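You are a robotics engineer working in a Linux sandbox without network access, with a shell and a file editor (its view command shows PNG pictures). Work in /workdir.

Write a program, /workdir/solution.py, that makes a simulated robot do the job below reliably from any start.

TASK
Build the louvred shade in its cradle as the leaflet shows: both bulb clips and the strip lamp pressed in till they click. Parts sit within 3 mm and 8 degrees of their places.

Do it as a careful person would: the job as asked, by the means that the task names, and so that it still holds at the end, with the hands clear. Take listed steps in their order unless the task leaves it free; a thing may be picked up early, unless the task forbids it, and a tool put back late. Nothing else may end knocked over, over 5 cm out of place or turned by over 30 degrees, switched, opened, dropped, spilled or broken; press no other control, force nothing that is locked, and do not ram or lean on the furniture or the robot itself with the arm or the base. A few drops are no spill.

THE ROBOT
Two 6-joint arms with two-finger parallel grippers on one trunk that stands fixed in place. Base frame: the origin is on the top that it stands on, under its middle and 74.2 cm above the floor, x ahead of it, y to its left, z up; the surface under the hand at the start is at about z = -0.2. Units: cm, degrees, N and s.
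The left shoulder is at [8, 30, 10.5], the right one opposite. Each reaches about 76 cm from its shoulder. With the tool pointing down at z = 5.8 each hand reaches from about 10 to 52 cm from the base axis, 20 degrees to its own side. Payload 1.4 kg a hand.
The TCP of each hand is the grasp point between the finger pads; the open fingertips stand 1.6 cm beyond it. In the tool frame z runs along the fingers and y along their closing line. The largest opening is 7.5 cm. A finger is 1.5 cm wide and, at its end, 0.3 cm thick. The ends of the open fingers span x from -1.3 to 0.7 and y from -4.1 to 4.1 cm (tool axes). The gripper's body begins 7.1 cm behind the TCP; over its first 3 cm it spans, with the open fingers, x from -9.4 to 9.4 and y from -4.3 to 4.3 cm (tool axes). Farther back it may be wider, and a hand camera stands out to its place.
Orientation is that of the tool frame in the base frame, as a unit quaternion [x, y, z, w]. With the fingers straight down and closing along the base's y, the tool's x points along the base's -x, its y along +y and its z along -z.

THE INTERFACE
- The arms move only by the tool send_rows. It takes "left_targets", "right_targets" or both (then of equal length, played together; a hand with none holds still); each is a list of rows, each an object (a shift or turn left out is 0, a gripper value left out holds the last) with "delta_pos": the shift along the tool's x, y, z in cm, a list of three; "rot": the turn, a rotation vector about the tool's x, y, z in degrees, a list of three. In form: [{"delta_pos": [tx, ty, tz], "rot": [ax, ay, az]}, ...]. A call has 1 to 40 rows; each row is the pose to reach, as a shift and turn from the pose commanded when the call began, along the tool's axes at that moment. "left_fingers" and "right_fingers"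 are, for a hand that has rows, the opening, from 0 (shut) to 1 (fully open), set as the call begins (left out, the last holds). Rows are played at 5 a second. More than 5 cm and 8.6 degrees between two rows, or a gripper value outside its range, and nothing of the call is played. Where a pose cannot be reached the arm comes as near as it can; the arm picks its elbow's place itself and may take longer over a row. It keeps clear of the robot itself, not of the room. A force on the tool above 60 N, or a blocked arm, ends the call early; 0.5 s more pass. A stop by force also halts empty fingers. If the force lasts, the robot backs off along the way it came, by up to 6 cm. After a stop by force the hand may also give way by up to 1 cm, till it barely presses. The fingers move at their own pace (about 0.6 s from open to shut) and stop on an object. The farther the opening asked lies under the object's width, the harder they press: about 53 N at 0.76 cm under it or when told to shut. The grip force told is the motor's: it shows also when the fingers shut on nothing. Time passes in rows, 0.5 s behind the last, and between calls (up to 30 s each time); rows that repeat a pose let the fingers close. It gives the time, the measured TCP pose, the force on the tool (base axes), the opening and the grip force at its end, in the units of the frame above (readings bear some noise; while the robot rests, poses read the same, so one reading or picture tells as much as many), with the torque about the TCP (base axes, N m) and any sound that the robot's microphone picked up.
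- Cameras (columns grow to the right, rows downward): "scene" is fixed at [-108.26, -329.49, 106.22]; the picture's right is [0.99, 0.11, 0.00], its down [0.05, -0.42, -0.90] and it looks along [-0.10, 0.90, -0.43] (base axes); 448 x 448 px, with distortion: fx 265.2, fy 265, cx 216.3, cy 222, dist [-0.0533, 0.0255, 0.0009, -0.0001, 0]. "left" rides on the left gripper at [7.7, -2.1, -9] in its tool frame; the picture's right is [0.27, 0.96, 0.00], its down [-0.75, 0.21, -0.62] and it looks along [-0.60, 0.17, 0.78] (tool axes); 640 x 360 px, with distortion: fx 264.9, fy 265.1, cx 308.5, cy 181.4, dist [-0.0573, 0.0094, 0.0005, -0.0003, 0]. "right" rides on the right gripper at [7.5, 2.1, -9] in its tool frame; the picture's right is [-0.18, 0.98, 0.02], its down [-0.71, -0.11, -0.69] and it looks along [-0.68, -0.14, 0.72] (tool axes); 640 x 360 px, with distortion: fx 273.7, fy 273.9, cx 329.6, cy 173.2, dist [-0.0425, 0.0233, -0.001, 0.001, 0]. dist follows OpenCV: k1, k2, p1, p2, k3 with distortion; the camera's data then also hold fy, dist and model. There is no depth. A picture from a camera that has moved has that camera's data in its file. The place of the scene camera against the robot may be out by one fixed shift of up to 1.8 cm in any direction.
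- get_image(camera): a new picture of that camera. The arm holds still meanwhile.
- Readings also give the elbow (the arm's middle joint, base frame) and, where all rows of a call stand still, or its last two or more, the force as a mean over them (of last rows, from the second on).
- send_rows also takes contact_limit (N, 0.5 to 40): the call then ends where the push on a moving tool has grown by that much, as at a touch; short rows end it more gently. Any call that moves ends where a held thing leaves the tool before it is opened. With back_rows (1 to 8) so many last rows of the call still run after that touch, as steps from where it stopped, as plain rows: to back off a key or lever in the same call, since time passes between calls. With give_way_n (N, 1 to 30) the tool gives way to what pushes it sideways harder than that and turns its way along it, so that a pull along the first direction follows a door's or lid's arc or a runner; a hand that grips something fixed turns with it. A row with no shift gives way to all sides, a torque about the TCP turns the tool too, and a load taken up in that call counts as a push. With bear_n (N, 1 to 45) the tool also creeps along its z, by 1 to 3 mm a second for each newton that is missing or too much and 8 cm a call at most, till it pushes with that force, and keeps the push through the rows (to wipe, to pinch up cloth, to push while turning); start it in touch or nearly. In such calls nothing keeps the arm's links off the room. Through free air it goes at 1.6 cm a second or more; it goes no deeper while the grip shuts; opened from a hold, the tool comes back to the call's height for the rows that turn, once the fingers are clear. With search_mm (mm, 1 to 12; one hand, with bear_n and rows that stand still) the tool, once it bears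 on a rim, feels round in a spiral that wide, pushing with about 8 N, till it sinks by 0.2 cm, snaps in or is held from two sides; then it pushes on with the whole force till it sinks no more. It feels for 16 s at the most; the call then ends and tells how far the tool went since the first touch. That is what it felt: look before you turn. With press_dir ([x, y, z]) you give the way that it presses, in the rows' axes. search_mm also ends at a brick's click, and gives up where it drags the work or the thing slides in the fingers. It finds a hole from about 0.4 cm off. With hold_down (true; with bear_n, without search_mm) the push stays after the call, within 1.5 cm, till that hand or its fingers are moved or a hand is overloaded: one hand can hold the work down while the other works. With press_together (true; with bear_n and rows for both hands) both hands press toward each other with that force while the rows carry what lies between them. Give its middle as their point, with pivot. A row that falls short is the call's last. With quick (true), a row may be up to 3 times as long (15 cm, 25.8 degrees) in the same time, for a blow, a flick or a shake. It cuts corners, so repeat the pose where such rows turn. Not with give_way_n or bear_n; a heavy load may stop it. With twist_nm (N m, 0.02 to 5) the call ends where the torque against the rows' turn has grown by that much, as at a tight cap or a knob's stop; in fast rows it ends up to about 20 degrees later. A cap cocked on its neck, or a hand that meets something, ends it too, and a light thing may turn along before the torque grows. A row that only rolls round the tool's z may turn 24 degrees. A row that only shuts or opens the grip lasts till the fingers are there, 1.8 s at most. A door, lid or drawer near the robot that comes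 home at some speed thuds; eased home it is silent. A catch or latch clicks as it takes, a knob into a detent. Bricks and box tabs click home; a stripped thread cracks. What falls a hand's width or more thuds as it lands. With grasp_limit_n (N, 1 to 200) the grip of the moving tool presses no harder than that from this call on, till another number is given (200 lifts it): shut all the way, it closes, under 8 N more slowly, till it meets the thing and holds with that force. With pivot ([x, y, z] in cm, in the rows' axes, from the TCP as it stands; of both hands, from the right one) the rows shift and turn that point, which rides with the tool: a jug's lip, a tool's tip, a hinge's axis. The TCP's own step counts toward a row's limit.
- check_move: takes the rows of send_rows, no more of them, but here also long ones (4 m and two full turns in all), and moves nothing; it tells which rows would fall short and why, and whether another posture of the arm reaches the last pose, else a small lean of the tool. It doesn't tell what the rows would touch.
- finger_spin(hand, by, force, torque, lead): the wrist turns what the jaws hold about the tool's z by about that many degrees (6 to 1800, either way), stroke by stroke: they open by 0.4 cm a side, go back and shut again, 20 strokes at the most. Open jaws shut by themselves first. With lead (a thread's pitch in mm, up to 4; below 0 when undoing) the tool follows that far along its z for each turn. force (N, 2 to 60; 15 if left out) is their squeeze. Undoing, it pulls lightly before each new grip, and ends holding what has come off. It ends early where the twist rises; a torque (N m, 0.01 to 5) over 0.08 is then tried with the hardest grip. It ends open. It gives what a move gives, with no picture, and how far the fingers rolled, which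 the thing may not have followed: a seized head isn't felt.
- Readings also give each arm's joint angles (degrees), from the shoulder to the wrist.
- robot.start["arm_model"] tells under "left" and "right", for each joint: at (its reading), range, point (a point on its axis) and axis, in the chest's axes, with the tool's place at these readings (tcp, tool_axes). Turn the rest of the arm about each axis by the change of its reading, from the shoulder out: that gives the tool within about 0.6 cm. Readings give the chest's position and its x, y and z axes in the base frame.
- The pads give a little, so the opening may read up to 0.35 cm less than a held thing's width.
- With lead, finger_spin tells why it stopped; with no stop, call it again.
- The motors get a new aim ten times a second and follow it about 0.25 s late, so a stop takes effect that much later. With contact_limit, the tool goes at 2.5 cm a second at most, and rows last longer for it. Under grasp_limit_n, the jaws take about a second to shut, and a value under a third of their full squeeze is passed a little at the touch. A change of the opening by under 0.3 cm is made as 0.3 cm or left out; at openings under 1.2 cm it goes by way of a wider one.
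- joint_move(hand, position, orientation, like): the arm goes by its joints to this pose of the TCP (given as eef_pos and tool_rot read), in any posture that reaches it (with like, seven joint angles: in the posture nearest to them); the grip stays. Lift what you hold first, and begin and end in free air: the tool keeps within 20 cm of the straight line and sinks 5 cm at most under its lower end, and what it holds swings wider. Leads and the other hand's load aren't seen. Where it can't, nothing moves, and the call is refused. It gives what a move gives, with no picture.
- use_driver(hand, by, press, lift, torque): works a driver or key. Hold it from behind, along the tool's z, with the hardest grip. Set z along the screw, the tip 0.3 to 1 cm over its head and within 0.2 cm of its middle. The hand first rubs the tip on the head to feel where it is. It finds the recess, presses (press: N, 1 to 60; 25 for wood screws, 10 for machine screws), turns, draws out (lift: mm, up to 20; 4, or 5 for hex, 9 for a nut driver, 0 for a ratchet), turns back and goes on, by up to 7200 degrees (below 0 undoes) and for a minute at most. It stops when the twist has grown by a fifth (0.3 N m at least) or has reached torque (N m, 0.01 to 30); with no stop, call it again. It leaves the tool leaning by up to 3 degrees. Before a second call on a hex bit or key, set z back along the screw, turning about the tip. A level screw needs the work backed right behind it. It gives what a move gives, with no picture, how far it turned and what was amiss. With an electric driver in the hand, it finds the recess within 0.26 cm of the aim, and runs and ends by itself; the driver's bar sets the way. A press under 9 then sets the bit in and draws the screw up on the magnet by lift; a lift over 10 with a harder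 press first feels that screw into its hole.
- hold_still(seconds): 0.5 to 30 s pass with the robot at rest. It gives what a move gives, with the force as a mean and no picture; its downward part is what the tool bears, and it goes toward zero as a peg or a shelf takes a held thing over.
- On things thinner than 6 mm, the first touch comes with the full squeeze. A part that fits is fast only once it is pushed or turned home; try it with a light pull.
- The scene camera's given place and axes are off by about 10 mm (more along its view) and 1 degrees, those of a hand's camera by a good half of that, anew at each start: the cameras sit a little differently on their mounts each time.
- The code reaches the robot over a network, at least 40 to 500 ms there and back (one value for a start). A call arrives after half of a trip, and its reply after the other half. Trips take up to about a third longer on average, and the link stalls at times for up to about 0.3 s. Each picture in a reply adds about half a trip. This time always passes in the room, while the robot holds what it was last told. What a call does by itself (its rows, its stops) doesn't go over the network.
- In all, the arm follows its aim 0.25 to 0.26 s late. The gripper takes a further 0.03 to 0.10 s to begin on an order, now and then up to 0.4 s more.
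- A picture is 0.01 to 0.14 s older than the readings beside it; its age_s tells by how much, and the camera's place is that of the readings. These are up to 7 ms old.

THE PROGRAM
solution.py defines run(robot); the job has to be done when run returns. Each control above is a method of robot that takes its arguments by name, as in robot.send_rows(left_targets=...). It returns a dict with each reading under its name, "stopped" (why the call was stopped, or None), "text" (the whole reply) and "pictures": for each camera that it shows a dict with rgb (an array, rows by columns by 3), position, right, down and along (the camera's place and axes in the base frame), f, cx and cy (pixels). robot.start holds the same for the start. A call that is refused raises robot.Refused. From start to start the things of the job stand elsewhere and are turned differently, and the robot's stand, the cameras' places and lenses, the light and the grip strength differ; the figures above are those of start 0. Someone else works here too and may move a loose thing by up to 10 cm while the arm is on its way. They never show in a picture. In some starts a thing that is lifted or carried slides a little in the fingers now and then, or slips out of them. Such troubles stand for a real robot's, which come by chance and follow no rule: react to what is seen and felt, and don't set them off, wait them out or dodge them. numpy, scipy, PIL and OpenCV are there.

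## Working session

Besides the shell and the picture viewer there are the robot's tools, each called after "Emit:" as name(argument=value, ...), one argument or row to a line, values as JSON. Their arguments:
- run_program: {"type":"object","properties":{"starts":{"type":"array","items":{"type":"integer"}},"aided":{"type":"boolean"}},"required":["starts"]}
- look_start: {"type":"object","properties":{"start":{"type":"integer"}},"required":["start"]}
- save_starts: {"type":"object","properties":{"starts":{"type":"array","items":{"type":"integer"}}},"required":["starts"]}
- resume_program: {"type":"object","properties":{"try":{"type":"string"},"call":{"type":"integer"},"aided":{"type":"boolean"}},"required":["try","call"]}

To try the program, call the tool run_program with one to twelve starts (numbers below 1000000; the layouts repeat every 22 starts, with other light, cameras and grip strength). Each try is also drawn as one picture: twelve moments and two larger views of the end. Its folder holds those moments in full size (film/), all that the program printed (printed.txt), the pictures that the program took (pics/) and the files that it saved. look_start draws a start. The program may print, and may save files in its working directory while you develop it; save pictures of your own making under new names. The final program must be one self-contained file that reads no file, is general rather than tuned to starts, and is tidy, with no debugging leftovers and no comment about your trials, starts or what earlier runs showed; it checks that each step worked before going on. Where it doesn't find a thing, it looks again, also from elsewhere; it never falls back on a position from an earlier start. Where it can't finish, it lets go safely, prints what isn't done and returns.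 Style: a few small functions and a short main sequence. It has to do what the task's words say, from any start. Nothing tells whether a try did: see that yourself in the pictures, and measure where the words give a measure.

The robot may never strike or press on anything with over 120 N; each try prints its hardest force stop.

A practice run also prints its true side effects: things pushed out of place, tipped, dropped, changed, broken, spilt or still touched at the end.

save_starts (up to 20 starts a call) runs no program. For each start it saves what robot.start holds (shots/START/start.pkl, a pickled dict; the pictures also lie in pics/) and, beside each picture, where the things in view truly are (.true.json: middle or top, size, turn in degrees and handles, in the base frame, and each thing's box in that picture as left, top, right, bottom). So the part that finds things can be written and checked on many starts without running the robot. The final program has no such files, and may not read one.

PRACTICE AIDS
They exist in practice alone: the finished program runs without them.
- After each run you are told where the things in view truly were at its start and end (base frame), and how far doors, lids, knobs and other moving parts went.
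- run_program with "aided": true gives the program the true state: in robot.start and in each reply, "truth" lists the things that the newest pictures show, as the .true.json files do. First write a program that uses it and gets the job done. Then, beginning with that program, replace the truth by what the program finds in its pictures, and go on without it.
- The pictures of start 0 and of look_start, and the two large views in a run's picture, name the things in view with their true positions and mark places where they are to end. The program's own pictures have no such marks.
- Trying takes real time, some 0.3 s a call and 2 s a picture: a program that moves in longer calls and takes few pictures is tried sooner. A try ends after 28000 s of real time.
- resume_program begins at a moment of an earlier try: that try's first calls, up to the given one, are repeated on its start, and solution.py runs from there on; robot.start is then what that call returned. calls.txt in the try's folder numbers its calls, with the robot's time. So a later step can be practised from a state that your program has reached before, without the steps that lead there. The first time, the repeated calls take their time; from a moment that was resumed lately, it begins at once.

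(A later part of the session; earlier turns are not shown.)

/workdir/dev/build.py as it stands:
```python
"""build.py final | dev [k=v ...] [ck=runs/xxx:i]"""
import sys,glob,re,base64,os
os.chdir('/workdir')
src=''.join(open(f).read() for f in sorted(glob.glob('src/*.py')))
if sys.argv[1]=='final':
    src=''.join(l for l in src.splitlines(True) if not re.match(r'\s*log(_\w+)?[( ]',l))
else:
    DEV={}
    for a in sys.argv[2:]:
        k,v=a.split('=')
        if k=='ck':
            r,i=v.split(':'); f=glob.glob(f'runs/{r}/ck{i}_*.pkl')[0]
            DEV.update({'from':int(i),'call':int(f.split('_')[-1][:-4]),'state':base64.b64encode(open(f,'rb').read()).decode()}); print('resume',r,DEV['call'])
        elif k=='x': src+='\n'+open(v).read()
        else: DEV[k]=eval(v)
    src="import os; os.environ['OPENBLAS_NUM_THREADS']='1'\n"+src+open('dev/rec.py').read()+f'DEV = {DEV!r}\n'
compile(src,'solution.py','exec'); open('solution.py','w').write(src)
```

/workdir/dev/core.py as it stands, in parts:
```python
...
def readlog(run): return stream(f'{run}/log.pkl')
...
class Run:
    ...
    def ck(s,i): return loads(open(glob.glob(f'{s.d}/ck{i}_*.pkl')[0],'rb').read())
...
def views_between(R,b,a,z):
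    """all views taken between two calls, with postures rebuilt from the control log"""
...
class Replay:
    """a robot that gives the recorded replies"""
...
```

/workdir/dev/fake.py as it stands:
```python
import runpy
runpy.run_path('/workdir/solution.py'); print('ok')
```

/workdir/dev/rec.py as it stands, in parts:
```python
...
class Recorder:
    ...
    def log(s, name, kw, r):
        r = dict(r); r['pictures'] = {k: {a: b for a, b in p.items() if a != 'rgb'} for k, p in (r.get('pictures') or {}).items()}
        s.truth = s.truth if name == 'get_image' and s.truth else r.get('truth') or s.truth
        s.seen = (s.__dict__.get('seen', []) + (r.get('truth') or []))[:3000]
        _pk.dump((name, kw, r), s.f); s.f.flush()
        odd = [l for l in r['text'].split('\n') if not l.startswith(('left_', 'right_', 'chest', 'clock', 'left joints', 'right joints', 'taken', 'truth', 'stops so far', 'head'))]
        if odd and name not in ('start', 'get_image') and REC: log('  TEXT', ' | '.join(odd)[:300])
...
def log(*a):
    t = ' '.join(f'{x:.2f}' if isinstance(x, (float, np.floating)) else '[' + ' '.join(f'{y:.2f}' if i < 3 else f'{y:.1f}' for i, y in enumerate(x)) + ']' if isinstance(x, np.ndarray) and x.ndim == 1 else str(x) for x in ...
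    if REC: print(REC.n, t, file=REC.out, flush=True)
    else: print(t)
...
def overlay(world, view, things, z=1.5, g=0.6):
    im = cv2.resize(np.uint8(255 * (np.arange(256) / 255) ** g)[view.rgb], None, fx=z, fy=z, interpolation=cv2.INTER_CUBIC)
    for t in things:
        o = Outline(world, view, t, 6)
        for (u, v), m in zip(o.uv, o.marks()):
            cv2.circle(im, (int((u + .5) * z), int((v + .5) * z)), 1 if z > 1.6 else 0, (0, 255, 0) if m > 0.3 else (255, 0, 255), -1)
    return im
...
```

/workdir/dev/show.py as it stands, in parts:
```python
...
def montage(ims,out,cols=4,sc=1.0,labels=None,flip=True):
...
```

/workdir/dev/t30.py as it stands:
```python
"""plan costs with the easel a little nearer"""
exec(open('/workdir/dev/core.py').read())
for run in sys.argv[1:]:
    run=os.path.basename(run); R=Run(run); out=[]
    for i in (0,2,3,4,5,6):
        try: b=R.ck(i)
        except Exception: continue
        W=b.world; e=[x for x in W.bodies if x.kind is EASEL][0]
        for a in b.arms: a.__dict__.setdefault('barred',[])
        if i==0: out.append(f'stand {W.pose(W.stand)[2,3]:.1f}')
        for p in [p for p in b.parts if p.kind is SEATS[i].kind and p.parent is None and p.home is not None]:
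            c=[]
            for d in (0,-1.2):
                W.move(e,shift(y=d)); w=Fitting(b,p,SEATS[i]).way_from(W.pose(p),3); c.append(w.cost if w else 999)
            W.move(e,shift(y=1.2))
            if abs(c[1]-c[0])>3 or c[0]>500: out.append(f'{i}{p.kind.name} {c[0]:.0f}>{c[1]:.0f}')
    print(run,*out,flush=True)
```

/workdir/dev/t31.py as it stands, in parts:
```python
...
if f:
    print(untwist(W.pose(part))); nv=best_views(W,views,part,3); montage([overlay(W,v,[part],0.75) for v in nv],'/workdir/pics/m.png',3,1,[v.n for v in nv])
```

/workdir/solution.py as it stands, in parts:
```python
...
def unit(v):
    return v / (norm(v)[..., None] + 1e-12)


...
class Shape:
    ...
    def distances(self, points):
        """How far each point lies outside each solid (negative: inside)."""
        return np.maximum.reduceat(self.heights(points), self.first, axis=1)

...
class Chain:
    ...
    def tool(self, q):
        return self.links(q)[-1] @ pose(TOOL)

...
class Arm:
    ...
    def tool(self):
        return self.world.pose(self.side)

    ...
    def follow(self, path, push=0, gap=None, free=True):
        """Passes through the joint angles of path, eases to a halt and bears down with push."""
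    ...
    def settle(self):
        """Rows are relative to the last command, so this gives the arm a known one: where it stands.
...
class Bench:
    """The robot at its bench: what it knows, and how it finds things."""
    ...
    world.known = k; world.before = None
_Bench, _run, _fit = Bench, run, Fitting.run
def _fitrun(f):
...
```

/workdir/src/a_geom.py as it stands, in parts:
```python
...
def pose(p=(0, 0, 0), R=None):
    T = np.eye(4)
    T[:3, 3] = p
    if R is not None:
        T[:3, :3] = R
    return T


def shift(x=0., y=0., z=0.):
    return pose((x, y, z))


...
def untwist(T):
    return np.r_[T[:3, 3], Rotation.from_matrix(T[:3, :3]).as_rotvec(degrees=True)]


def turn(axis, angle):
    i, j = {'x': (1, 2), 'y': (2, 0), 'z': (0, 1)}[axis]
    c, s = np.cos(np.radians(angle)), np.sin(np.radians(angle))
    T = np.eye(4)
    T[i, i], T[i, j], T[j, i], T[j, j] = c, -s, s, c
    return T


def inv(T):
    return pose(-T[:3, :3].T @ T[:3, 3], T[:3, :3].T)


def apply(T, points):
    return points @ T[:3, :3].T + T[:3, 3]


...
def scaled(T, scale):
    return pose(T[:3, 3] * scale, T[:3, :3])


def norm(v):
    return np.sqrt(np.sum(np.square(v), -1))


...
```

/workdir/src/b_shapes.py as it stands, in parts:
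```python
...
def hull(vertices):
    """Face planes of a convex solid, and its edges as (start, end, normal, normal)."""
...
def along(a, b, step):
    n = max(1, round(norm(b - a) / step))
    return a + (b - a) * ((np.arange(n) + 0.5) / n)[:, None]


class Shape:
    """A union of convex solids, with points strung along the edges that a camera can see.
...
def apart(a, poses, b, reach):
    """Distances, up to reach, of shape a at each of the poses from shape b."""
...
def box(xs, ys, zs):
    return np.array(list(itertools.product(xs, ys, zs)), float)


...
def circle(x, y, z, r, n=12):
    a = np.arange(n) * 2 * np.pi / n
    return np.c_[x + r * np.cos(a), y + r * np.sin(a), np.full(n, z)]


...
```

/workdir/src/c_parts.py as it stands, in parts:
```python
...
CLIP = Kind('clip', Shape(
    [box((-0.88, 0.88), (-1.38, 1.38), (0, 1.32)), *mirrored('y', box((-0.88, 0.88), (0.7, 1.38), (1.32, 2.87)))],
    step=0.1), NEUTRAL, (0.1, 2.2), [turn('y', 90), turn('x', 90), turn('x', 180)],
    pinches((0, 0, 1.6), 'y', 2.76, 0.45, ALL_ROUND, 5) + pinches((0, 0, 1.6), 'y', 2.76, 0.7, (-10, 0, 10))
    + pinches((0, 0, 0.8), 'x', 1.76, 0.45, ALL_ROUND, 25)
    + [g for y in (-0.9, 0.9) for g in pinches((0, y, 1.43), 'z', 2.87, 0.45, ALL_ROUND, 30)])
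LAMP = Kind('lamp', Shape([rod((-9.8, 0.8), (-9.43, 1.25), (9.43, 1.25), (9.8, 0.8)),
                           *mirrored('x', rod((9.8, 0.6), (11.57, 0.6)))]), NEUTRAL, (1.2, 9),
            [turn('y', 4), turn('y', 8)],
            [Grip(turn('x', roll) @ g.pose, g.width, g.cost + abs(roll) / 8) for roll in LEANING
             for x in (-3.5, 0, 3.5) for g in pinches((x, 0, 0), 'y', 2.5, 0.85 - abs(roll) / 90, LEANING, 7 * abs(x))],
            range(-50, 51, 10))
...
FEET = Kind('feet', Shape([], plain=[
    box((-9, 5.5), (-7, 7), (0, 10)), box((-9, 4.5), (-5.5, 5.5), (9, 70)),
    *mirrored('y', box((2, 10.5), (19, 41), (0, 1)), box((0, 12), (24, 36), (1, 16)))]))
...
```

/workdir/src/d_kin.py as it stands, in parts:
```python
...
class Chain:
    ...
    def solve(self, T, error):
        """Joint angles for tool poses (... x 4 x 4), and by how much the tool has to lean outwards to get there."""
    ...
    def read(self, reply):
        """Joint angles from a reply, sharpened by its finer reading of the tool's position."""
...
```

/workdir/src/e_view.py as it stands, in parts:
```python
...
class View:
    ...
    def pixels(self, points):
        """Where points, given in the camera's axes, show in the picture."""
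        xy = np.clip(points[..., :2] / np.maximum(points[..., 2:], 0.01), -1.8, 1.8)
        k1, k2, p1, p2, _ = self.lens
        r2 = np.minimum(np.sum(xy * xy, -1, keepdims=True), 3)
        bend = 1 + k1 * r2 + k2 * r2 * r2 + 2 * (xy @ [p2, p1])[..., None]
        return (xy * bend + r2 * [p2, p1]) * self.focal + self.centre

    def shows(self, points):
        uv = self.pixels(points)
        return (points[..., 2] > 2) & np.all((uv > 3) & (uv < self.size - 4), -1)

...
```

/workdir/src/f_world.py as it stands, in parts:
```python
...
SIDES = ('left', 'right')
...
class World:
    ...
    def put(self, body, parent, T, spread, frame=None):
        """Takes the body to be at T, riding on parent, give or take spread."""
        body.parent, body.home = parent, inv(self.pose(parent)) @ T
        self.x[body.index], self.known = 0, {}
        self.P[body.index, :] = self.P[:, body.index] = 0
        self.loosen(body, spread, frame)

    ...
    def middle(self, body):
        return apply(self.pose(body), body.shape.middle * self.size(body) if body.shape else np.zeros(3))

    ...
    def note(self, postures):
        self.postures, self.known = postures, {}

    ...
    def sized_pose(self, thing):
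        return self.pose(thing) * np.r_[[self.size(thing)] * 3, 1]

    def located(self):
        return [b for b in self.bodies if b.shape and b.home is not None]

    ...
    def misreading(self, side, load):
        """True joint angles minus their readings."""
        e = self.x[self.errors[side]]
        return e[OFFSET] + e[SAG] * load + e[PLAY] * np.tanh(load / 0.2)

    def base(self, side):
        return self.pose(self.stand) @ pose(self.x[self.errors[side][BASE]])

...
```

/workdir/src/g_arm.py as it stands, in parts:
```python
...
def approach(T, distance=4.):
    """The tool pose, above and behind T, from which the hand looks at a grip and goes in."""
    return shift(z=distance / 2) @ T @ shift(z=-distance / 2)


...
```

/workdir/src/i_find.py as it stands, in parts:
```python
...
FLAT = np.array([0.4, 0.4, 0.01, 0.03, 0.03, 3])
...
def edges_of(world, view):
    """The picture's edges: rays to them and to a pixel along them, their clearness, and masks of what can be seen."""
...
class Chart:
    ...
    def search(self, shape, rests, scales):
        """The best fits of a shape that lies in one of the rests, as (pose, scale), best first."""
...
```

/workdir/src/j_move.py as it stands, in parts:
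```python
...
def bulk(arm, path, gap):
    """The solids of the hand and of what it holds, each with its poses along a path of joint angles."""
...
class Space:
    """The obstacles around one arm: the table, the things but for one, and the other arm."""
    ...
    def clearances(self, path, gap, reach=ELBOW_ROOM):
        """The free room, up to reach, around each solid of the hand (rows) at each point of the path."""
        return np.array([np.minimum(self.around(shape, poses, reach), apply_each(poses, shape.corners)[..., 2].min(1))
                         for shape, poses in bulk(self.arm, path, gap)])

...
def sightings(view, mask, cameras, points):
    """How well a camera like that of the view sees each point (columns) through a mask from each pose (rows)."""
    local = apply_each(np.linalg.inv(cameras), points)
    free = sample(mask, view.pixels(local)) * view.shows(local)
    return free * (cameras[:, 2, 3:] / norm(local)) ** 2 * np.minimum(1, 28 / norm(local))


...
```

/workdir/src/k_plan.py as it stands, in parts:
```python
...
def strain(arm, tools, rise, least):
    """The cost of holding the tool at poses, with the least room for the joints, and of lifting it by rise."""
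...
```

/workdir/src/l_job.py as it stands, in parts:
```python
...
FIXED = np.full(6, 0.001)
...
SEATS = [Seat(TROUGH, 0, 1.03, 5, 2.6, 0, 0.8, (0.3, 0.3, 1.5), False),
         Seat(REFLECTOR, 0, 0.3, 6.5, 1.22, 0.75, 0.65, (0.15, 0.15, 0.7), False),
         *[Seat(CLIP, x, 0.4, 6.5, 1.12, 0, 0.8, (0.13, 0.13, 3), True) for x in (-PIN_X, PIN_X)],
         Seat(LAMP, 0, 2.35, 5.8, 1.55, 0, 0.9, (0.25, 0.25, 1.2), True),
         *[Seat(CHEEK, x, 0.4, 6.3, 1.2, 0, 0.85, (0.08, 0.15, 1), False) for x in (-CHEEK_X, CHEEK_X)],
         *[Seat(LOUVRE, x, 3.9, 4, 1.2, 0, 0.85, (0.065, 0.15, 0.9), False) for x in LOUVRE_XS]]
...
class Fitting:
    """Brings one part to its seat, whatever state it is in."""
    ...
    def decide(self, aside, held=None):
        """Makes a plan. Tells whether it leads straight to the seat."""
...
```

```bash
cd /workdir && ls -d runs/*start2 runs/*start4 runs/*start48; for r in runs/02*start2 runs/02*start48 runs/02*_start4; do echo $r; grep -E "plan|TROUBLE|TEXT" $r/log.txt | awk '$1<260' | uniq | cut -c1-130 | head -14; done; cat > /tmp/d.py <<'E'
exec(open('/workdir/dev/core.py').read())
R=Run('028_start112'); b=R.ck(3); W=b.world
part=[p for p in b.parts if p.kind is CLIP and p.parent is None][0]; T=W.pose(part); print(untwist(T), W.middle(part))
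for arm in b.arms:
    sp=Space(arm,but=part); print(arm.side, W.misreading(arm.side,0))
    for g in CLIP.grips:
        G=T@scaled(g.pose,W.scale)
        if G[2,2]<-0.55:
            q,room=arm.solve(G); st=strain(arm,G[None],3,-5)[0]
            if room>-12:
                path,rm=arm.solve(np.array([shift(z=0.2) @ G, shift(z=0.8) @ G @ shift(z=-0.8), approach(G)]))
                print(g.width,q.round(0),room.round(1),round(st,0),sp.clearances(path,g.width+1.2).min(1))
E
python /tmp/d.py | head -70
```

```text
runs/009_start2
runs/015_start4
runs/017_start4
runs/018_start2
runs/018_start4
runs/019_start2
runs/019_start4
runs/025_start48
runs/02*start2
runs/025_start48
69 plan 0 left 21.79 2.31 [38.33 -4.47 1.09 -0.1 0.0 94.3] cpu 67
96 plan 0 right 30.11 7.20 [38.29 -4.34 2.28 0.4 0.1 94.4] cpu 69
144 plan 1 right 49.40 4.89 [20.54 -5.99 0.16 -10.5 6.0 119.6] cpu 73
154 plan 1 right 23.07 4.89 [20.54 -5.99 0.16 -10.5 6.0 119.6] cpu 73
162 plan 0 right 13.04 4.89 [39.07 -15.88 1.57 0.1 -0.0 94.0] cpu 74
182   TEXT heard: snap
185 plan 2 right 61.59 4.20 [21.94 -8.01 0.92 110.4 29.6 -110.4] cpu 76
193 plan 2 right 17.44 4.20 [21.94 -8.01 0.92 110.4 29.6 -110.4] cpu 77
201 plan 1 right 40.70 4.89 [20.67 -6.21 0.32 -20.9 12.1 118.6] cpu 78
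209 plan 1 right 29.47 4.89 [20.67 -6.21 0.32 -20.9 12.1 118.6] cpu 79
217 plan 0 left 16.52 4.89 [37.42 7.08 1.64 -0.1 -0.1 94.2] cpu 79
242   TEXT heard: snap
245 plan 1 left 119.93 3.31 [24.55 18.62 1.31 -0.0 -0.0 -90.0] cpu 84
255 plan 1 left 16.59 3.31 [22.48 6.43 1.31 -0.0 -0.0 -120.0] cpu 85
runs/02*_start4
[ 14.26 -23.91   0.82  92.11  51.05 -92.11] [ 13.55 -25.04   0.82]
left [ 0.5  -0.25  0.68  1.91 -0.68  1.38]
2.76 [-74.  42.  84.  14.  35.  35.] 52.0 3.0 [-2.81 -1.25 -3.25 -0.37 -1.89]
2.76 [-76.  47.  71.  32.  28.  38.] 46.2 3.0 [-4.27 -2.46 -4.53  1.5  -4.78]
2.76 [-79.  55.  53.  49.  21.  39.] 28.2 5.0 [-5.57 -3.8  -5.89  1.5  -7.41]
2.76 [-81.  66.  30.  67.  14.  39.] -2.0 53.0 [-5.36 -4.78 -7.03  1.5  -7.5 ]
2.76 [-83.  63.  36.  62.   7.  39.] -11.0 inf [-5.76 -4.91 -7.19  1.5  -7.49]
2.87 [-82.  68.  26.  72.  -7. -49.] -8.0 inf [-0.35 -5.22 -6.4   0.47 -7.48]
2.87 [-84.  66.  30.  70. -15. -51.] -2.0 53.0 [-0.64 -5.34 -6.71  0.38 -7.5 ]
2.87 [-87.  57.  48.  56. -23. -51.] 23.6 6.0 [-0.39 -5.57 -6.54  0.61 -7.5 ]
2.87 [-90.  50.  64.  42. -32. -51.] 39.6 4.0 [ 0.16 -5.45 -5.88  0.77 -7.5 ]
2.87 [-92.  46.  76.  28. -41. -49.] 47.5 3.0 [ 0.27 -4.74 -5.25 -0.37 -7.29]
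2.87 [-80.  66.  30.  66.  -7. -48.] -11.0 inf [-0.47 -5.68 -6.46  0.29 -7.49]
2.87 [-83.  67.  28.  68. -15. -49.] -4.0 61.0 [-0.96 -5.58 -6.95 -0.01 -7.5 ]
2.87 [-85.  61.  41.  59. -23. -50.] 16.4 9.0 [-0.96 -5.57 -7.12  0.04 -7.47]
2.87 [-88.  52.  60.  43. -32. -49.] 35.4 4.0 [-0.47 -5.89 -6.36  0.78 -7.48]
2.87 [-91.  48.  73.  28. -40. -47.] 48.4 3.0 [ 0.21 -5.21 -5.63 -0.75 -7.49]
right [ 1.52 -0.29  0.81 -0.16  3.99  0.33]
2.76 [ 49.  32. 128.  71.   7.  -6.] 17.3 9.0 [-1.94 -1.94 -1.56  0.53 -0.71]
2.76 [ 48.  21. 133.  66.   6.  -8.] 21.9 7.0 [-0.3  -0.13  0.48 -0.98  1.5 ]
2.76 [ 47.  10. 138.  62.   5. -10.] 26.0 6.0 [-0.35  0.33  1.5  -1.9   1.5 ]
2.76 [ 45.  -2. 144.  58.   4. -12.] 29.5 6.0 [-0.42  0.39  1.34 -3.2   1.5 ]
2.76 [ 43. -14. 149.  56.   2. -15.] 27.1 14.0 [-0.48  0.46  0.32 -4.59  1.5 ]
2.76 [ 40. -28. 153.  55.  -0. -18.] 22.3 22.0 [-0.59  0.56 -0.82 -5.91  0.93]
2.76 [-24. -62. 164.  76. -10.  98.] 11.4 45.0 [-1.5  -5.59 -5.34  1.5  -2.  ]
2.76 [ 34. -42. 158.  56.  -4. -23.] 18.0 30.0 [-1.79  0.46 -1.81 -5.69 -0.76]
2.76 [-60. -52. 167.  75. -17.  60.] 8.8 53.0 [-1.54 -5.76 -5.39  1.5  -3.44]
2.76 [ 24. -56. 161.  59. -11. -32.] 14.6 38.0 [-2.89  0.38 -3.14 -5.41 -1.29]
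2.76 [-81. -33. 168.  68. -18.  37.] 7.4 58.0 [-1.59 -5.52 -5.37  1.12 -3.76]
2.76 [  5. -67. 164.  65. -24. -49.] 12.3 43.0 [-4.14  0.33 -4.19 -4.7  -1.96]
2.76 [-91. -11. 168.  59. -19.  25.] 8.0 56.0 [-1.53 -5.42 -5.36  0.19 -3.29]
2.76 [-31. -61. 165.  76. -40. -89.] 10.9 47.0 [-4.46 -2.2  -5.35 -3.97 -2.21]
2.76 [-97.  10. 165.  52. -19.  18.] 10.7 47.0 [-1.94 -5.46 -5.58 -0.94 -2.22]
2.87 [ 66. -45. 159.  66.  -1. -82.] 16.5 33.0 [-3.3   0.56 -3.55  1.5  -0.88]
2.87 [ 15. -34. 156.  58.  -0.  47.] 19.7 27.0 [ 0.56 -2.08 -2.32  1.5   0.24]
2.87 [ 85. -38. 160.  63.   8. -63.] 16.0 35.0 [-3.31  0.46 -3.64  1.5  -0.73]
2.87 [ 29. -43. 158.  61.   8.  61.] 17.9 31.0 [ 0.46 -3.32 -3.67  1.5  -0.66]
2.87 [ 98. -26. 159.  60.  14. -48.] 16.5 34.0 [-3.32  0.39 -3.66 -0.03  0.12]
2.87 [ 48. -46. 159.  65.  19.  80.] 17.1 32.0 [ 0.38 -3.31 -3.67  1.5  -0.64]
2.87 [107. -12. 158.  58.  18. -37.] 18.2 30.0 [-2.99  0.33 -3.2  -1.37 -1.8 ]
2.87 [ 70. -41. 159.  69.  29. 104.] 14.7 34.0 [ 0.33 -3.31 -3.66  1.5  -0.85]
2.87 [113.   3. 155.  56.  21. -29.] 20.9 25.0 [-2.52 -0.14 -2.63 -2.31 -3.65]
2.87 [116.  17. 151.  56.  23. -22.] 24.6 18.0 [-2.24 -1.94 -2.12 -2.64 -3.42]
2.87 [ -9.  27. 137.  65. -17.  15.] 23.3 6.0 [-1.94 -1.94 -1.56  1.5  -2.48]
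2.87 [ -8.  15. 142.  61. -15.  19.] 26.6 6.0 [-0.13 -0.59  0.48  0.71 -1.47]
2.87 [ -5.   3. 146.  59. -13.  24.] 29.0 10.0 [ 0.33 -0.7   0.79  0.4   0.8 ]
2.87 [ -1.  -9. 150.  57. -10.  30.] 25.9 16.0 [ 0.39 -0.76 -0.21  0.48  1.5 ]
2.87 [  45.  -43.  158.   68.  -10. -104.] 14.0 33.0 [-3.22  0.46 -3.58  1.5  -0.37]
2.87 [  5. -22. 153.  57.  -6.  37.] 22.4 22.0 [ 0.46 -1.1  -1.26  1.5   1.5 ]
2.87 [ 54. -45. 159.  66.  -1. -94.] 16.5 34.0 [-3.21  0.56 -3.62  1.5  -0.88]
2.87 [  9. -30. 154.  56.  -0.  41.] 21.4 24.0 [ 0.56 -0.65 -0.9   1.5   1.5 ]
2.87 [ 75. -41. 161.  64.   9. -73.] 15.0 37.0 [-3.29  0.46 -3.65  1.5  -1.68]
2.87 [ 21. -40. 157.  58.   8.  52.] 18.7 29.0 [ 0.46 -2.11 -2.47  1.5  -0.56]
2.87 [ 91. -31. 161.  61.  16. -56.] 14.7 37.0 [-3.29  0.39 -3.66  1.17 -0.26]
2.87 [ 37. -46. 159.  61.  18.  68.] 16.9 33.0 [ 0.38 -3.25 -3.67  1.5  -0.84]
2.87 [102. -16. 160.  57.  21. -43.] 15.6 36.0 [-3.3   0.33 -3.66 -0.45 -0.8 ]
2.87 [ 58. -45. 160.  66.  29.  90.] 16.2 34.0 [ 0.33 -3.3  -3.65  1.5  -1.02]
2.87 [108.  -0. 158.  55.  24. -33.] 17.7 31.0 [-3.19 -0.13 -3.52 -1.81 -2.86]
2.87 [ 78. -34. 160.  70.  36. 115.] 2.9 59.0 [ 0.29 -3.3  -3.67  0.73 -1.5 ]
2.87 [113.  15. 155.  54.  26. -25.] 21.1 25.0 [-2.99 -1.94 -3.01 -2.22 -3.86]
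2.87 [-11.  29. 133.  67. -16.  14.] 21.1 7.0 [-1.94 -1.94 -1.56  1.5  -1.73]
2.87 [ -9.  18. 138.  63. -14.  18.] 25.0 6.0 [-0.13 -0.13  0.48  1.5  -2.15]
2.87 [ -7.   6. 142.  60. -12.  22.] 28.3 5.0 [ 0.33  0.33  1.5   0.66 -0.02]
2.87 [ -4.  -6. 147.  57.  -9.  27.] 28.9 11.0 [0.39 0.39 1.22 0.31 1.5 ]
2.87 [  34.  -40.  157.   68.   -9. -114.] 3.3 54.0 [-3.32  0.46 -3.62  1.5  -0.34]
2.87 [  1. -18. 151.  56.  -5.  33.] 24.8 18.0 [0.46 0.33 0.17 0.77 1.5 ]grep: runs/02*start2/log.txt: No such file or directory
grep: runs/02*_start4/log.txt: No such file or directory
```

```bash
cd /workdir; cat > dev/t33.py <<'E'
"""moves by the other person: first TROUBLE of each kind, with true places before and after"""
import pickle,glob,numpy as np,re,os
def stream(f):
    f=open(f,'rb'); L=[]
    while True:
        try: L.append(pickle.load(f))
        except Exception: return L
N=0
for r in sorted(glob.glob('/workdir/runs/0[12]*_start*')):
    if int(os.path.basename(r)[:3])<17 or not os.path.exists(r+'/log.txt'): continue
    lines=open(r+'/log.txt').read().split('\n'); 
    if not any('find cradle' in l for l in lines): continue
    N+=1; L=None
    for i,l in enumerate(lines):
        if 'TROUBLE it is not where' in l or 'TROUBLE the fingers missed' in l:
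            n=int(l.split()[0]); kind=[m[1] for x in lines[:i] if (m:=re.search(r'(?:view|=== \d+) (\w+)',x))][-1]
            L=L or stream(r+'/log.pkl')
            def at(rng): 
                o=[]
                for k in rng:
                    if 0<=k<len(L):
                        for t in L[k][2].get('truth') or []:
                            if kind in t['name'] and not any(np.linalg.norm(np.array(t['centre'])-p['centre'])<.8 for p in o): o.append(t)
                return o
            p=max(int(x.split()[0]) for x in lines[:i] if ' plan ' in x)
            A,B=at(range(p,0,-1)),at(range(n,n+14))
            new=[t for t in B if not any(np.linalg.norm(np.array(t['centre'])-q['centre'])<.8 for q in A)]; old=[t for t in A if not any(np.linalg.norm(np.array(t['centre'])-q['centre'])<.8 for q in B)]
            if new and old:
                o=min(old,key=lambda q:np.linalg.norm(np.array(new[0]['centre'])-q['centre'])+5*abs(q['centre'][2]-new[0]['centre'][2])); t=new[0]
                print(os.path.basename(r),n,kind,l.split('TROUBLE')[1][:12],o['centre'],o['yaw'],'->',t['centre'],t['yaw'],t['tilt'],round(np.linalg.norm(np.array(t['centre'])-o['centre']),1))
            else: print(os.path.basename(r),n,kind,l.split('TROUBLE')[1][:12],'no move')
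            break
print(N)
E
python dev/t33.py; ls dev | tr '\n' ' '; head -3 dev/t1[5-9].py dev/t2*.py dev/t30.py | grep -E '==>|"""' | paste - - | cut -c1-150
```

```text
017_start4 85 lamp  it is not w [45.5, 3.6, 1.2] -83.0 -> [41.1, 22.6, 1.2] -61.0 44 19.5
017_start5 153 clip  it is not w [24.1, 8.3, 1.3] -150.0 -> [14.5, 9.5, 1.3] -136.0 0 9.7
017_start6 90 reflector  it is not w [18.9, -4.2, 0.4] 118.0 -> [15.0, 2.1, 0.4] 118.0 0 7.4
018_start7 138 clip  it is not w [22.9, -25.1, 0.5] -171.0 -> [19.0, -23.7, 1.0] 121.0 0 4.2
018_start8 194 clip  it is not w [23.2, 1.1, 0.4] -65.0 -> [19.1, 9.7, 0.4] -62.0 90 9.5
019_start11 80 clip  the fingers [26.8, -23.2, 0.8] 136.0 -> [22.6, -28.1, 0.8] 116.0 90 6.5
019_start13 176 reflector  the fingers [56.4, -17.4, 17.7] -88.0 -> [52.5, -6.2, 21.3] 121.0 20 12.4
019_start4 86 lamp  it is not w [45.5, 3.6, 1.2] -83.0 -> [41.4, 22.9, 1.2] -61.0 56 19.7
021_start17 200 clip  the fingers no move
021_start19 441 louvre  it is not w [38.3, 0.9, 9.8] 93.0 -> [40.5, -32.4, 10.1] -23.0 42 33.4
022_start0 184 clip  it is not w no move
022_start13 129 clip  it is not w [23.9, -23.5, 0.4] 35.0 -> [28.0, -16.0, 0.4] 40.0 90 8.5
022_start19 247 clip  the fingers no move
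026_start79 69 trough  it is not w [26.5, 30.2, 2.3] 94.0 -> [18.7, 27.2, 2.3] 94.0 0 8.4
027_start101 238 clip  it is not w no move
027_start104 261 reflector  it is not w no move
028_start125 187 clip  it is not w [5.8, -13.2, 0.5] 78.0 -> [-1.1, -10.2, 0.5] 50.0 90 7.5
028_start128 223 clip  it is not w [27.1, 16.8, 0.9] -151.0 -> [32.9, 23.3, 0.9] -145.0 0 8.7
028_start73 409 cheek  the fingers no move
60
base0.py build.py cal5.pkl cams0.pkl core.py ctl.py ctl2.py ed.py ev.py fake.py geo.py l lay.py leaf.py mask0.pkl match0.pkl mont.py orth.py ortho.py p par.pkl par1.pkl params.py pfit.py plan1.py q rec.py s1.py s2.py s3.py s4.py s5.py sfm1.py sfm2.py sfm3.py show.py state1.pkl t1.py t10.py t11.py t12.py t13.py t14.py t15.py t16.py t17.py t18.py t19.py t2.py t20.py t21.py t22.py t23.py t24.py t25.py t26.py t27.py t28.py t29.py t3.py t30.py t31.py t32.py t33.py t4.py t5.py t6.py t7.py t8.py t9.py tr.py v.py x1.py x_drop.py x_probe2.py x_settle.py ==> dev/t15.py <==	"""t15 kindindex run..: true find against the best phantoms"""
==> dev/t16.py <==	==> dev/t17.py <==
==> dev/t18.py <==	"""clips: true against phantoms, in the survey"""
==> dev/t19.py <==	"""plates in the rack, in the survey"""
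==> dev/t2.py <==	==> dev/t20.py <==
"""re-track recorded looks with the present code; print where a slide wins or comes close"""	==> dev/t21.py <==
==> dev/t22.py <==	"""in-hand deviation of plates from the pads' plane, against the error of the estimate"""
==> dev/t23.py <==	"""variants of the in-hand fit, from the nominal grip"""
==> dev/t24.py <==	"""poses at which the robot said that the arm would meet its body"""
==> dev/t25.py <==	==> dev/t26.py <==
"""the leaflet, rectified, from the survey of several runs"""	==> dev/t27.py <==
==> dev/t28.py <==	==> dev/t29.py <==
"""the survey up to the cradle, replayed; against the end of the recorded run"""	==> dev/t30.py <==
"""plan costs with the easel a little nearer"""	
```

```bash
cd /workdir && cat > dev/t34.py <<'E'
"""t34 half n kinds: is there a way for parts that someone has moved?"""
exec(open('/workdir/dev/core.py').read())
log=lambda *a:0
RUNS={}
for r in sorted(glob.glob('/workdir/runs/02[5-8]_start*')):
    s=int(r.split('start')[-1])
    if glob.glob(r+'/ck3_*') and '027' not in r: RUNS[s%22]=os.path.basename(r)
half,n=int(sys.argv[1]),int(sys.argv[2]); out=[]
def cases(k,n,idx):
    R=Run(RUNS[k])
    for i in idx:
        if not glob.glob(f'{R.d}/ck{i}_*'): continue
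        b=R.ck(i); W=b.world; seat=SEATS[i]; rnd=np.random.default_rng(k*20+i)
        for a in b.arms: a.snags.clear(); a.barred.clear(); a.reading=a.rest; a.gap=0; W.note({**W.postures,a.side:(a.rest,a.torque,0)})
        for part in [p for p in b.parts if p.kind is seat.kind and p.parent is None and p.home is not None]:
            T0,m=W.pose(part),W.middle(part)
            if part.kind is LAMP and m[2]>1.8: continue
            for j in range(n+1):
                for _ in range(50):
                    a,d=rnd.uniform(0,6.3),rnd.uniform(6,10); T=pose(m+d*np.array([np.cos(a),np.sin(a),0]))@turn('z',rnd.uniform(-30,30))@pose(-m)@T0 if j else T0
                    S=T*np.r_[[W.scale]*3,1]
                    if all(apart(part.shape,(np.linalg.inv(W.sized_pose(o))@S)[None],o.shape,1)[0]>(0 if o.kind is FEET else .5) for o in W.located() if o is not part): break
                else: continue
                W.put(part,None,T,FLAT); yield b,part,seat,j
            W.put(part,None,T0,FLAT)
if __name__=='__main__':
  for k in sorted(RUNS)[half::2]:
    for b,part,seat,j in cases(k,n,eval(sys.argv[3])):
        t=time.process_time(); f=Fitting(b,part,seat)
        try: f.decide(False); c=f.plan.cost
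        except Trouble: c=np.inf
        m=b.world.middle(part); out.append((k,part.kind.name,j,c,m,time.process_time()-t))
        if c>130: print(k,part.kind.name,j,round(c,0),m.round(0),flush=True)
  for name in ('trough','reflector','clip','lamp'):
    o=[x for x in out if x[1]==name and x[2]]
    if o: print(name,len(o),'none',sum(x[3]==np.inf for x in o),'cpu',round(np.mean([x[5] for x in o]),1),round(max(x[5] for x in o),1))
E
(timeout 550 python dev/t34.py 0 5 '(0,1,2,4)' > /tmp/m0.txt 2>&1 &) ; timeout 550 python dev/t34.py 1 5 '(0,1,2,4)' > /tmp/m1.txt 2>&1; sleep 20; cat /tmp/m0.txt /tmp/m1.txt | head -70
```

```text
0 clip 5 inf [ 15. -30.   1.]
2 clip 4 inf [ 14. -31.   1.]
10 clip 2 inf [ 15. -28.   1.]
14 clip 5 inf [15. 31.  1.]
trough 55 none 0 cpu 0.0 0.0
reflector 55 none 0 cpu 0.1 0.8
clip 107 none 4 cpu 0.8 3.3
lamp 5 none 0 cpu 0.4 0.5
5 clip 4 inf [ 15. -35.   1.]
13 clip 5 inf [ 50. -18.   1.]
15 clip 4 inf [ -1. -11.   1.]
15 clip 5 inf [ -2. -11.   1.]
trough 55 none 0 cpu 0.0 0.0
reflector 55 none 0 cpu 0.1 0.4
clip 106 none 4 cpu 0.7 5.0
lamp 10 none 0 cpu 0.2 0.2
```

```bash
cd /workdir && cat dev/t24.py | head -30; python dev/t24.py 2>&1 | tail -12 | cut -c1-200; cat > /tmp/f.py <<'E'
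exec(open('/workdir/dev/core.py').read())
def wire(W,v,solids,z=1):
    im=overlay(W,v,[],z)
    for s in solids:
        for a,b,_,_ in hull(np.array(s,float))[1]:
            p=apply(inv(W.pose(v)),along(a,b,0.2)); p=p[v.shows(p)]
            for u,w in v.pixels(p): cv2.circle(im,(int(u*z),int(w*z)),0,(255,0,0),-1)
    return im
ims=[];ns=[]
for run,a,z,pt in (('028_start112',217,300,[10,-28,2]),('028_start125',188,290,[0,-8,2])):
    R=Run(run); b=R.ck(3); W=b.world; views=views_between(R,b,a,z)
    pts=np.array(pt)+box((-3,0,3),(-3,0,3),(0,4))
    sc=[sightings(v,edges_of(W,v).free,W.pose(v)[None],pts).sum() for v in views]
    for side in SIDES:
        v=max([(s,i) for i,s in enumerate(sc) if views[i].side==side])[1]; v=views[v]
        ims.append(wire(W,v,FEET.shape.solids)); ns.append(v.n)
montage(ims,'/workdir/pics/m.png',2,1,ns)
E
python /tmp/f.py
```

```text
"""poses at which the robot said that the arm would meet its body"""
exec(open('/workdir/dev/core.py').read())
import re
for run in sys.argv[1:]:
    L=readlog('runs/'+run); k=0
    for n,e in enumerate(L):
        t=e[2].get('text','')
        m=re.search(r"row (\d+): the arm would meet[^)]*",t)
        if not m or e[0]!='send_rows': continue
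        k+=1
        if k>3: break
        side='left' if 'left_targets' in e[1] else 'right'
        ch=Chain(side); q=ch.read(e[2]); T=ch.tool(q); F=ch.links(q)
        print(run,n,side[0],'q',q.round(0),'tcp',T[:3,3].round(1),'z',T[:3,2].round(2),'x',T[:3,0].round(2),'gap',e[2][side+'_finger_gap'],'rows',len(e[1][side+'_targets']),m[0][:7],m[0][-22:])
```

View /workdir/pics/m.png

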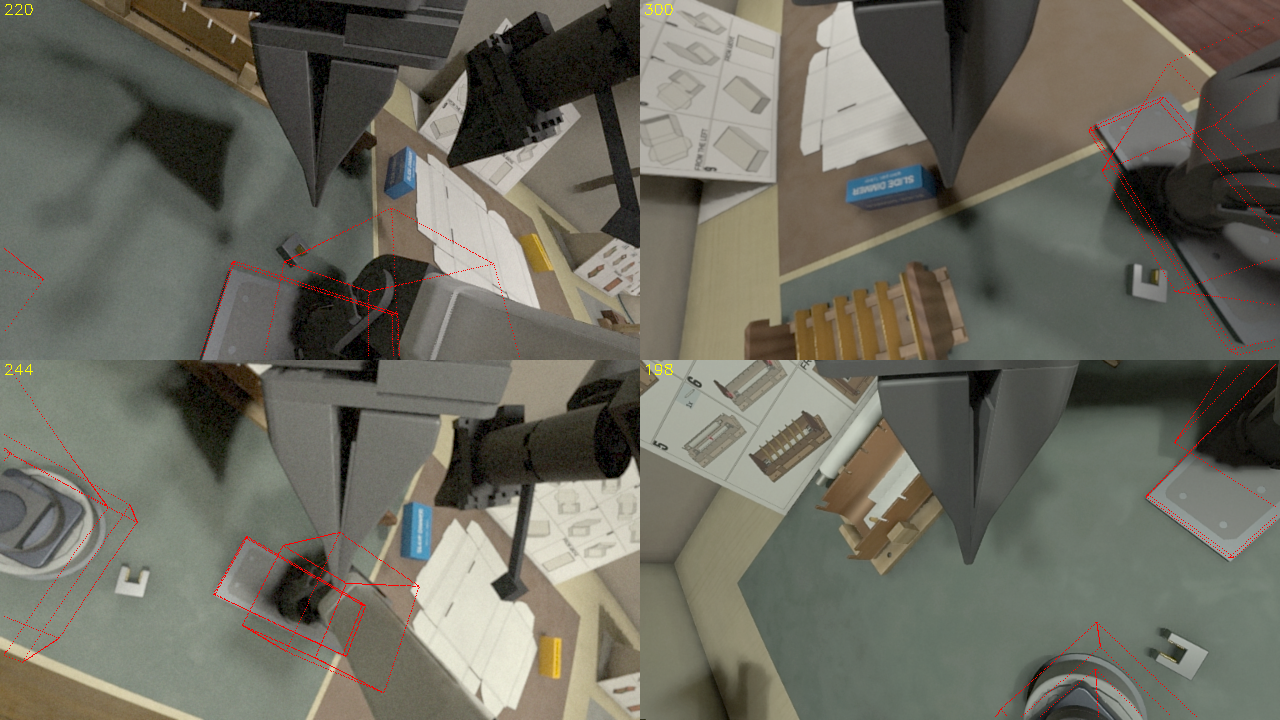

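```bash
cd /workdir && cat > /tmp/g.py <<'E'
exec(open('/workdir/dev/core.py').read())
import re
b=Run('028_start112').ck(3); W=b.world
for run in sorted(glob.glob('runs/0[12]*')):
    if not os.path.exists(run+'/log.txt') or 'would meet' not in open(run+'/log.txt').read(): continue
    L=readlog(run); seen=[]
    for n,e in enumerate(L):
        t=e[2].get('text',''); m=re.search(r"row (\d+): the arm would meet[^)]*",t)
        if not m or e[0]!='send_rows': continue
        side='left' if 'left_targets' in e[1] else 'right'; arm=b.arms[SIDES.index(side)]
        q=arm.chain.read(e[2])
        if any(abs(q-s).max()<8 for s in seen) or len(seen)>2: continue
        seen.append(q); o=[]
        for shape,P in bulk(arm,[q],e[2][side+'_finger_gap'])[:5]:
            p=apply(P[0],shape.skin); low=p[p[:,2]<16]
            o.append((norm(low[:,:2]-arm.chain.base[:2]).min() if len(low) else 99, norm(p[:,:2]-[-1.75,0]).min()))
        o=np.array(o); print(run[5:],n,side[0],q.round(0),'base',o[:,0].round(1),'mast',o[:,1].min().round(1),m[0][-45:])
E
python /tmp/g.py | cut -c1-200 | head -30
```

```text
012_start3 218 l [-67.  45.  58.  50.  14.  28.] base [51.5 48.  47.  39.6 99. ] mast 22.2 he other arm; short by 0.7 cm and 3.0 degrees
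015_start21 135 l [-98. -48. 160.  41. -34. -53.] base [ 9.8 15.3  7.9 10.7  9.5] mast 9.5 robot's body; short by 0.4 cm and 0.0 degrees
018_start2 233 r [ 53. -29. 152.  29.   8.  22.] base [18.7 16.  15.  11.2 15.3] mast 18.2 robot's body; short by 0.9 cm and 0.0 degrees
019_start2 245 r [ 53. -29. 151.  29.   7.  21.] base [18.7 16.1 15.1 11.1 15.3] mast 18.4 robot's body; short by 0.3 cm and 0.0 degrees
021_start17 199 r [ 46. -30. 152.  26.   5.  17.] base [19.2 17.  15.6 11.3 15.7] mast 19.6 robot's body; short by 0.5 cm and 0.0 degrees
022_start0 182 r [ 79.   4. 130.  32.  44.  71.] base [31.  24.8 23.7 28.  25. ] mast 8.3 robot's body; short by 0.9 cm and 0.0 degrees
022_start19 240 r [ 57. -38. 153.  33.  17.  24.] base [17.2 14.2 13.2 10.1 99. ] mast 18.8 robot's body; short by 0.3 cm and 2.0 degrees
022_start19 246 r [ 52. -29. 151.  29.  12.  21.] base [19.  16.2 15.3 11.3 15.5] mast 18.7 robot's body; short by 0.9 cm and 0.0 degrees
```

```bash
cd /workdir && cat > dev/x_env.py <<'E'
def _run(robot):
    b = Bench(robot); W = b.world; rnd = np.random.default_rng(1); out = []
    for arm in b.arms: arm.settle(); arm.follow([arm.rest], gap=4)
    arm = b.arms[1]; back = inv(arm.chain.tool(arm.aim))
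    while len(out) < 500:
        p = rnd.uniform([-6, -46, 0.6], [22, 3, 2.5]); lean = rnd.uniform(0, 50); a = rnd.uniform(0, 360)
        T = pose(p) @ turn('z', a) @ turn('y', lean) @ turn('z', rnd.uniform(0, 360)) @ turn('y', 180)
        q, room = arm.solve(T)
        if room < 3: continue
        B = bulk(arm, [q], 4)
        c = min(apart(s, P, FEET.shape, 9)[0] for s, P in B)
        if not -5 < c < 2.5 or min(apply(P[0], s.corners)[:, 2].min() for s, P in B[2:]) < 0.5 or FEET.shape.distances(p[None]).min() < 1: continue
        out_dir = unit(np.array([22, -16 if p[1] > -28 else -34, 9]) - p)
        qs, rooms = arm.solve(np.array([pose(out_dir * d) @ T for d in np.linspace(9.6, 0, 25)]))
        if rooms.min() < 1: continue
        path = np.vstack([np.linspace(arm.aim, qs[0], 16)[1:], qs])
        rows = [{'delta_pos': m[:3], 'rot': m[3:]} for m in [untwist(back @ arm.chain.tool(x)).tolist() for x in path]]
        try: t = robot.r.check_move(right_targets=rows)['text']
        except robot.Refused as e: t = 'REFUSED ' + str(e)
        out.append((path, t))
    _pk.dump(out, open('env.pkl', 'wb'))
E
python dev/build.py dev x=dev/x_env.py; python - <<'E'
s=open('/workdir/solution.py').read()
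s=s.replace("_Bench, _run, _fit = Bench, run, Fitting.run","_Bench, _fit = Bench, Fitting.run"); open('/workdir/solution.py','w').write(s)
E
python dev/fake.py
```

```text
ok
```

Emit:
run_program(
  starts=[122],
  aided=true,
)

```text
start 122: the program ran to its end; ended at 55 s after 504 calls; force stops 0; side effects: none; picture: runs/029_start122/film.png
truly, at the start (base frame, cm): 
truly, at the end (base frame, cm):
```

```bash
cd /workdir && python - <<'E'
import pickle,collections,re
O=pickle.load(open('runs/029_start122/env.pkl','rb'))
C=collections.Counter(re.sub(r'[\d.]+','#',t)[:160] for _,t in O)
for k,v in C.most_common(6): print(v,k)
print([t for _,t in O if 'meet' in t][0][:600]); print(sum('meet' in t for _,t in O))
E
```

```text
217 every row is in reach
21 right hand would fall short: row #, #, #, #, #, #, #, #, #, #, #, #, #, #, #, #, #, #, #, #, #, #, #, #, #, #, #, #, #, #, # (row #: the arm would meet the robo
20 right hand would fall short: row #, #, #, #, #, #, #, #, #, #, #, #, #, #, #, #, #, #, #, #, #, #, #, #, #, #, #, #, #, #, #, #, # (row #: the arm would meet th
12 right hand would fall short: row #, #, #, #, #, #, #, #, #, #, #, #, #, #, #, #, #, #, #, #, #, #, #, #, #, #, #, #, #, # (row #: the arm would meet the robot's
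12 right hand would fall short: row #, #, #, #, #, #, #, #, #, #, #, #, #, #, #, #, #, #, #, #, #, #, #, #, #, #, #, #, # (row #: the arm would meet the robot's bo
12 right hand would fall short: row #, #, #, #, #, #, #, #, #, #, #, #, #, #, #, #, #, #, #, #, #, #, #, #, #, # (row #: the arm would meet the robot's body; short
right hand would fall short: row 34, 35, 36, 37, 38, 39, 40 (row 34: the arm would meet the robot's body; short by 0.5 cm and 0.0 degrees; no clear posture reaches the last pose from here; it does with the tool turned by [12.0, 27.0, 0.0] degrees about the base axes)
266
```

```bash
cd /workdir && cat > dev/t35.py <<'E'
"""the robot's own keep-off envelope, from check_move"""
exec(open('/workdir/dev/core.py').read())
import re
O=pickle.load(open('runs/029_start122/env.pkl','rb'))
b=Bench(Replay('029_start122')); W=b.world; arm=b.arms[1]
W.put(W.stand,None,np.eye(4),FIXED)
free=[];edge=[]
for path,t in O:
    m=re.search(r'\(row (\d+): the arm would meet the robot',t)
    if t.startswith('every'): free.append(path[-1])
    elif m and int(m[1])>17: edge.append(path[int(m[1])-2])
free,edge=np.array(free),np.array(edge)
def cyl(x,y,r,z0,z1): return Shape([],plain=[np.vstack([circle(x,y,z,r,16) for z in (z0,z1)])])
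OB=dict(col=cyl(6,-30,3.5,0,14),plate=Shape([],plain=[box((2.3,9.8),(-40.3,-19.7),(-.5,.5))]),mast=cyl(-1.75,0,3,0,70))
def feats(Q): return np.array([[apart(s,P,o,12) for o in OB.values()] for s,P in bulk(arm,Q,4)]).transpose(2,0,1)
if __name__=='__main__':
    print(len(free),len(edge)); E,F=feats(edge),feats(free); names=['f+','f-','body','cam','motor']
    print('free minima'); print(np.percentile(F,[0,1,3],axis=0).transpose(1,2,0).reshape(5,-1))
    Z=E-F.min(0)
    C=collections.defaultdict(list)
    for q,e,z in zip(edge,E,Z):
        i,j=np.unravel_index(z.argmin(),z.shape); C[names[i],list(OB)[j]].append(e[i,j])
    for k,v in sorted(C.items()): print(k,len(v),np.percentile(v,[0,25,50,75,100]))
E
python dev/t35.py
```

```text
217 135
free minima
[[ 1.87  2.42  3.29  0.31  1.2   1.7   1.75  2.48  2.88]
 [ 2.08  2.59  3.43  0.29  0.56  1.11  2.35  3.38  3.92]
 [ 1.19  1.5   2.31  1.69  2.24  3.19  1.04  1.75  2.49]
 [ 1.12  1.81  2.29  2.07  2.39  3.15 -0.49  0.2   0.99]
 [ 0.87  2.47  4.24  6.34  7.32  7.79 -0.97  0.29  0.92]]
('body', 'col') 4 [-0.04  0.75  1.16  1.34  1.43]
('body', 'mast') 4 [-1.74  0.43  1.24  1.56  2.28]
('body', 'plate') 5 [0.59 2.15 3.31 3.46 4.02]
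('cam', 'col') 31 [0.25 1.11 1.48 1.85 2.37]
('cam', 'mast') 3 [-1.18 -0.13  0.91  2.35  3.79]
('cam', 'plate') 6 [1.19 1.83 2.61 3.01 3.67]
('f+', 'col') 15 [0.86 2.4  2.55 2.64 3.68]
('f+', 'mast') 10 [1.68 1.84 2.01 2.63 2.99]
('f+', 'plate') 7 [0.36 1.36 1.67 1.9  2.42]
('f-', 'col') 23 [2.07 2.38 2.56 2.73 3.99]
('f-', 'mast') 5 [0.23 1.78 2.04 2.57 4.08]
('f-', 'plate') 13 [0.12 1.34 1.56 1.72 2.27]
('motor', 'col') 1 [0.95 0.95 0.95 0.95 0.95]
('motor', 'mast') 8 [-2.86 -2.7  -2.46 -1.84 -0.18]
```

```bash
cd /workdir && cat > /tmp/h.py <<'E'
__name__='x'; exec(open('/workdir/dev/t35.py').read())
blocked=[]
for path,t in O:
    m=re.search(r'\(row (\d+): the arm would meet the robot',t)
    if m and int(m[1])>17: blocked.append(path[min(int(m[1]),39)])
blocked=np.array(blocked+[[53,-29.5,152,28,8,22],[46,-30.5,152,25,5,17],[57,-38.5,153,32,17,24],[80,4.5,130,32,44,71]])
BF,BB=bulk(arm,free,4),bulk(arm,blocked,4)
def ok(B,S): 
    c=np.array([apart(s,P,S,3) for s,P in B]); return np.minimum(c[:2].min(0)-0.03,c[2:].min(0)-0.4)
def prism(x,y,r,z0,z1): return np.vstack([circle(x,y,z,r,12) for z in (z0,z1)])
def test(name,S):
    f,k=ok(BF,S),ok(BB,S); print(name,'free accepted %.2f'%np.mean(f>0),'blocked accepted %.2f'%np.mean(k>0),'>0.6: %.2f'%np.mean(k>.6),k[-4:])
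test('now',FEET.shape)
for r,e,h,mx,mr in [(5.5,0,1,-1.75,6),(6,0,1,-1.75,6),(6,0,2,-1.75,6),(6,.5,2,-1.75,6),(5.5,.5,2,-1.75,6),(6,1,2,-1.75,6),(6,.5,2,-1.75,5),(6,.5,2,-1.75,7),(6,.5,2,-3,6),(6.3,.5,2.5,-1.75,6)]:
    test((r,e,h,mx,mr),Shape([],plain=[prism(6,-30,r,0,16),box((2-e,10.5+e),(-41-e,-19+e),(-1,h)),prism(mx,0,mr,0,70)]))
E
python /tmp/h.py
```

```text
now free accepted 0.49 blocked accepted 0.16 >0.6: 0.12 [ 2.5   2.47  2.1  -0.79]
(5.5, 0, 1, -1.75, 6) free accepted 0.75 blocked accepted 0.37 >0.6: 0.22 [2.6 2.6 2.6 0.7]
(6, 0, 1, -1.75, 6) free accepted 0.73 blocked accepted 0.26 >0.6: 0.19 [2.6 2.6 1.6 0.7]
(6, 0, 2, -1.75, 6) free accepted 0.73 blocked accepted 0.22 >0.6: 0.13 [1.73 2.18 1.6  0.7 ]
(6, 0.5, 2, -1.75, 6) free accepted 0.71 blocked accepted 0.19 >0.6: 0.09 [1.6  2.18 1.6  0.7 ]
(5.5, 0.5, 2, -1.75, 6) free accepted 0.72 blocked accepted 0.30 >0.6: 0.10 [1.6  2.18 2.6  0.7 ]
(6, 1, 2, -1.75, 6) free accepted 0.68 blocked accepted 0.16 >0.6: 0.09 [1.51 2.13 1.6  0.7 ]
(6, 0.5, 2, -1.75, 5) free accepted 0.78 blocked accepted 0.21 >0.6: 0.09 [1.6  2.18 1.6  1.65]
(6, 0.5, 2, -1.75, 7) free accepted 0.62 blocked accepted 0.18 >0.6: 0.06 [ 1.6   2.18  1.6  -0.22]
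(6, 0.5, 2, -3, 6) free accepted 0.78 blocked accepted 0.22 >0.6: 0.09 [1.6  2.18 1.6  1.83]
(6.3, 0.5, 2.5, -1.75, 6) free accepted 0.68 blocked accepted 0.15 >0.6: 0.07 [1.13 1.68 1.37 0.7 ]
```

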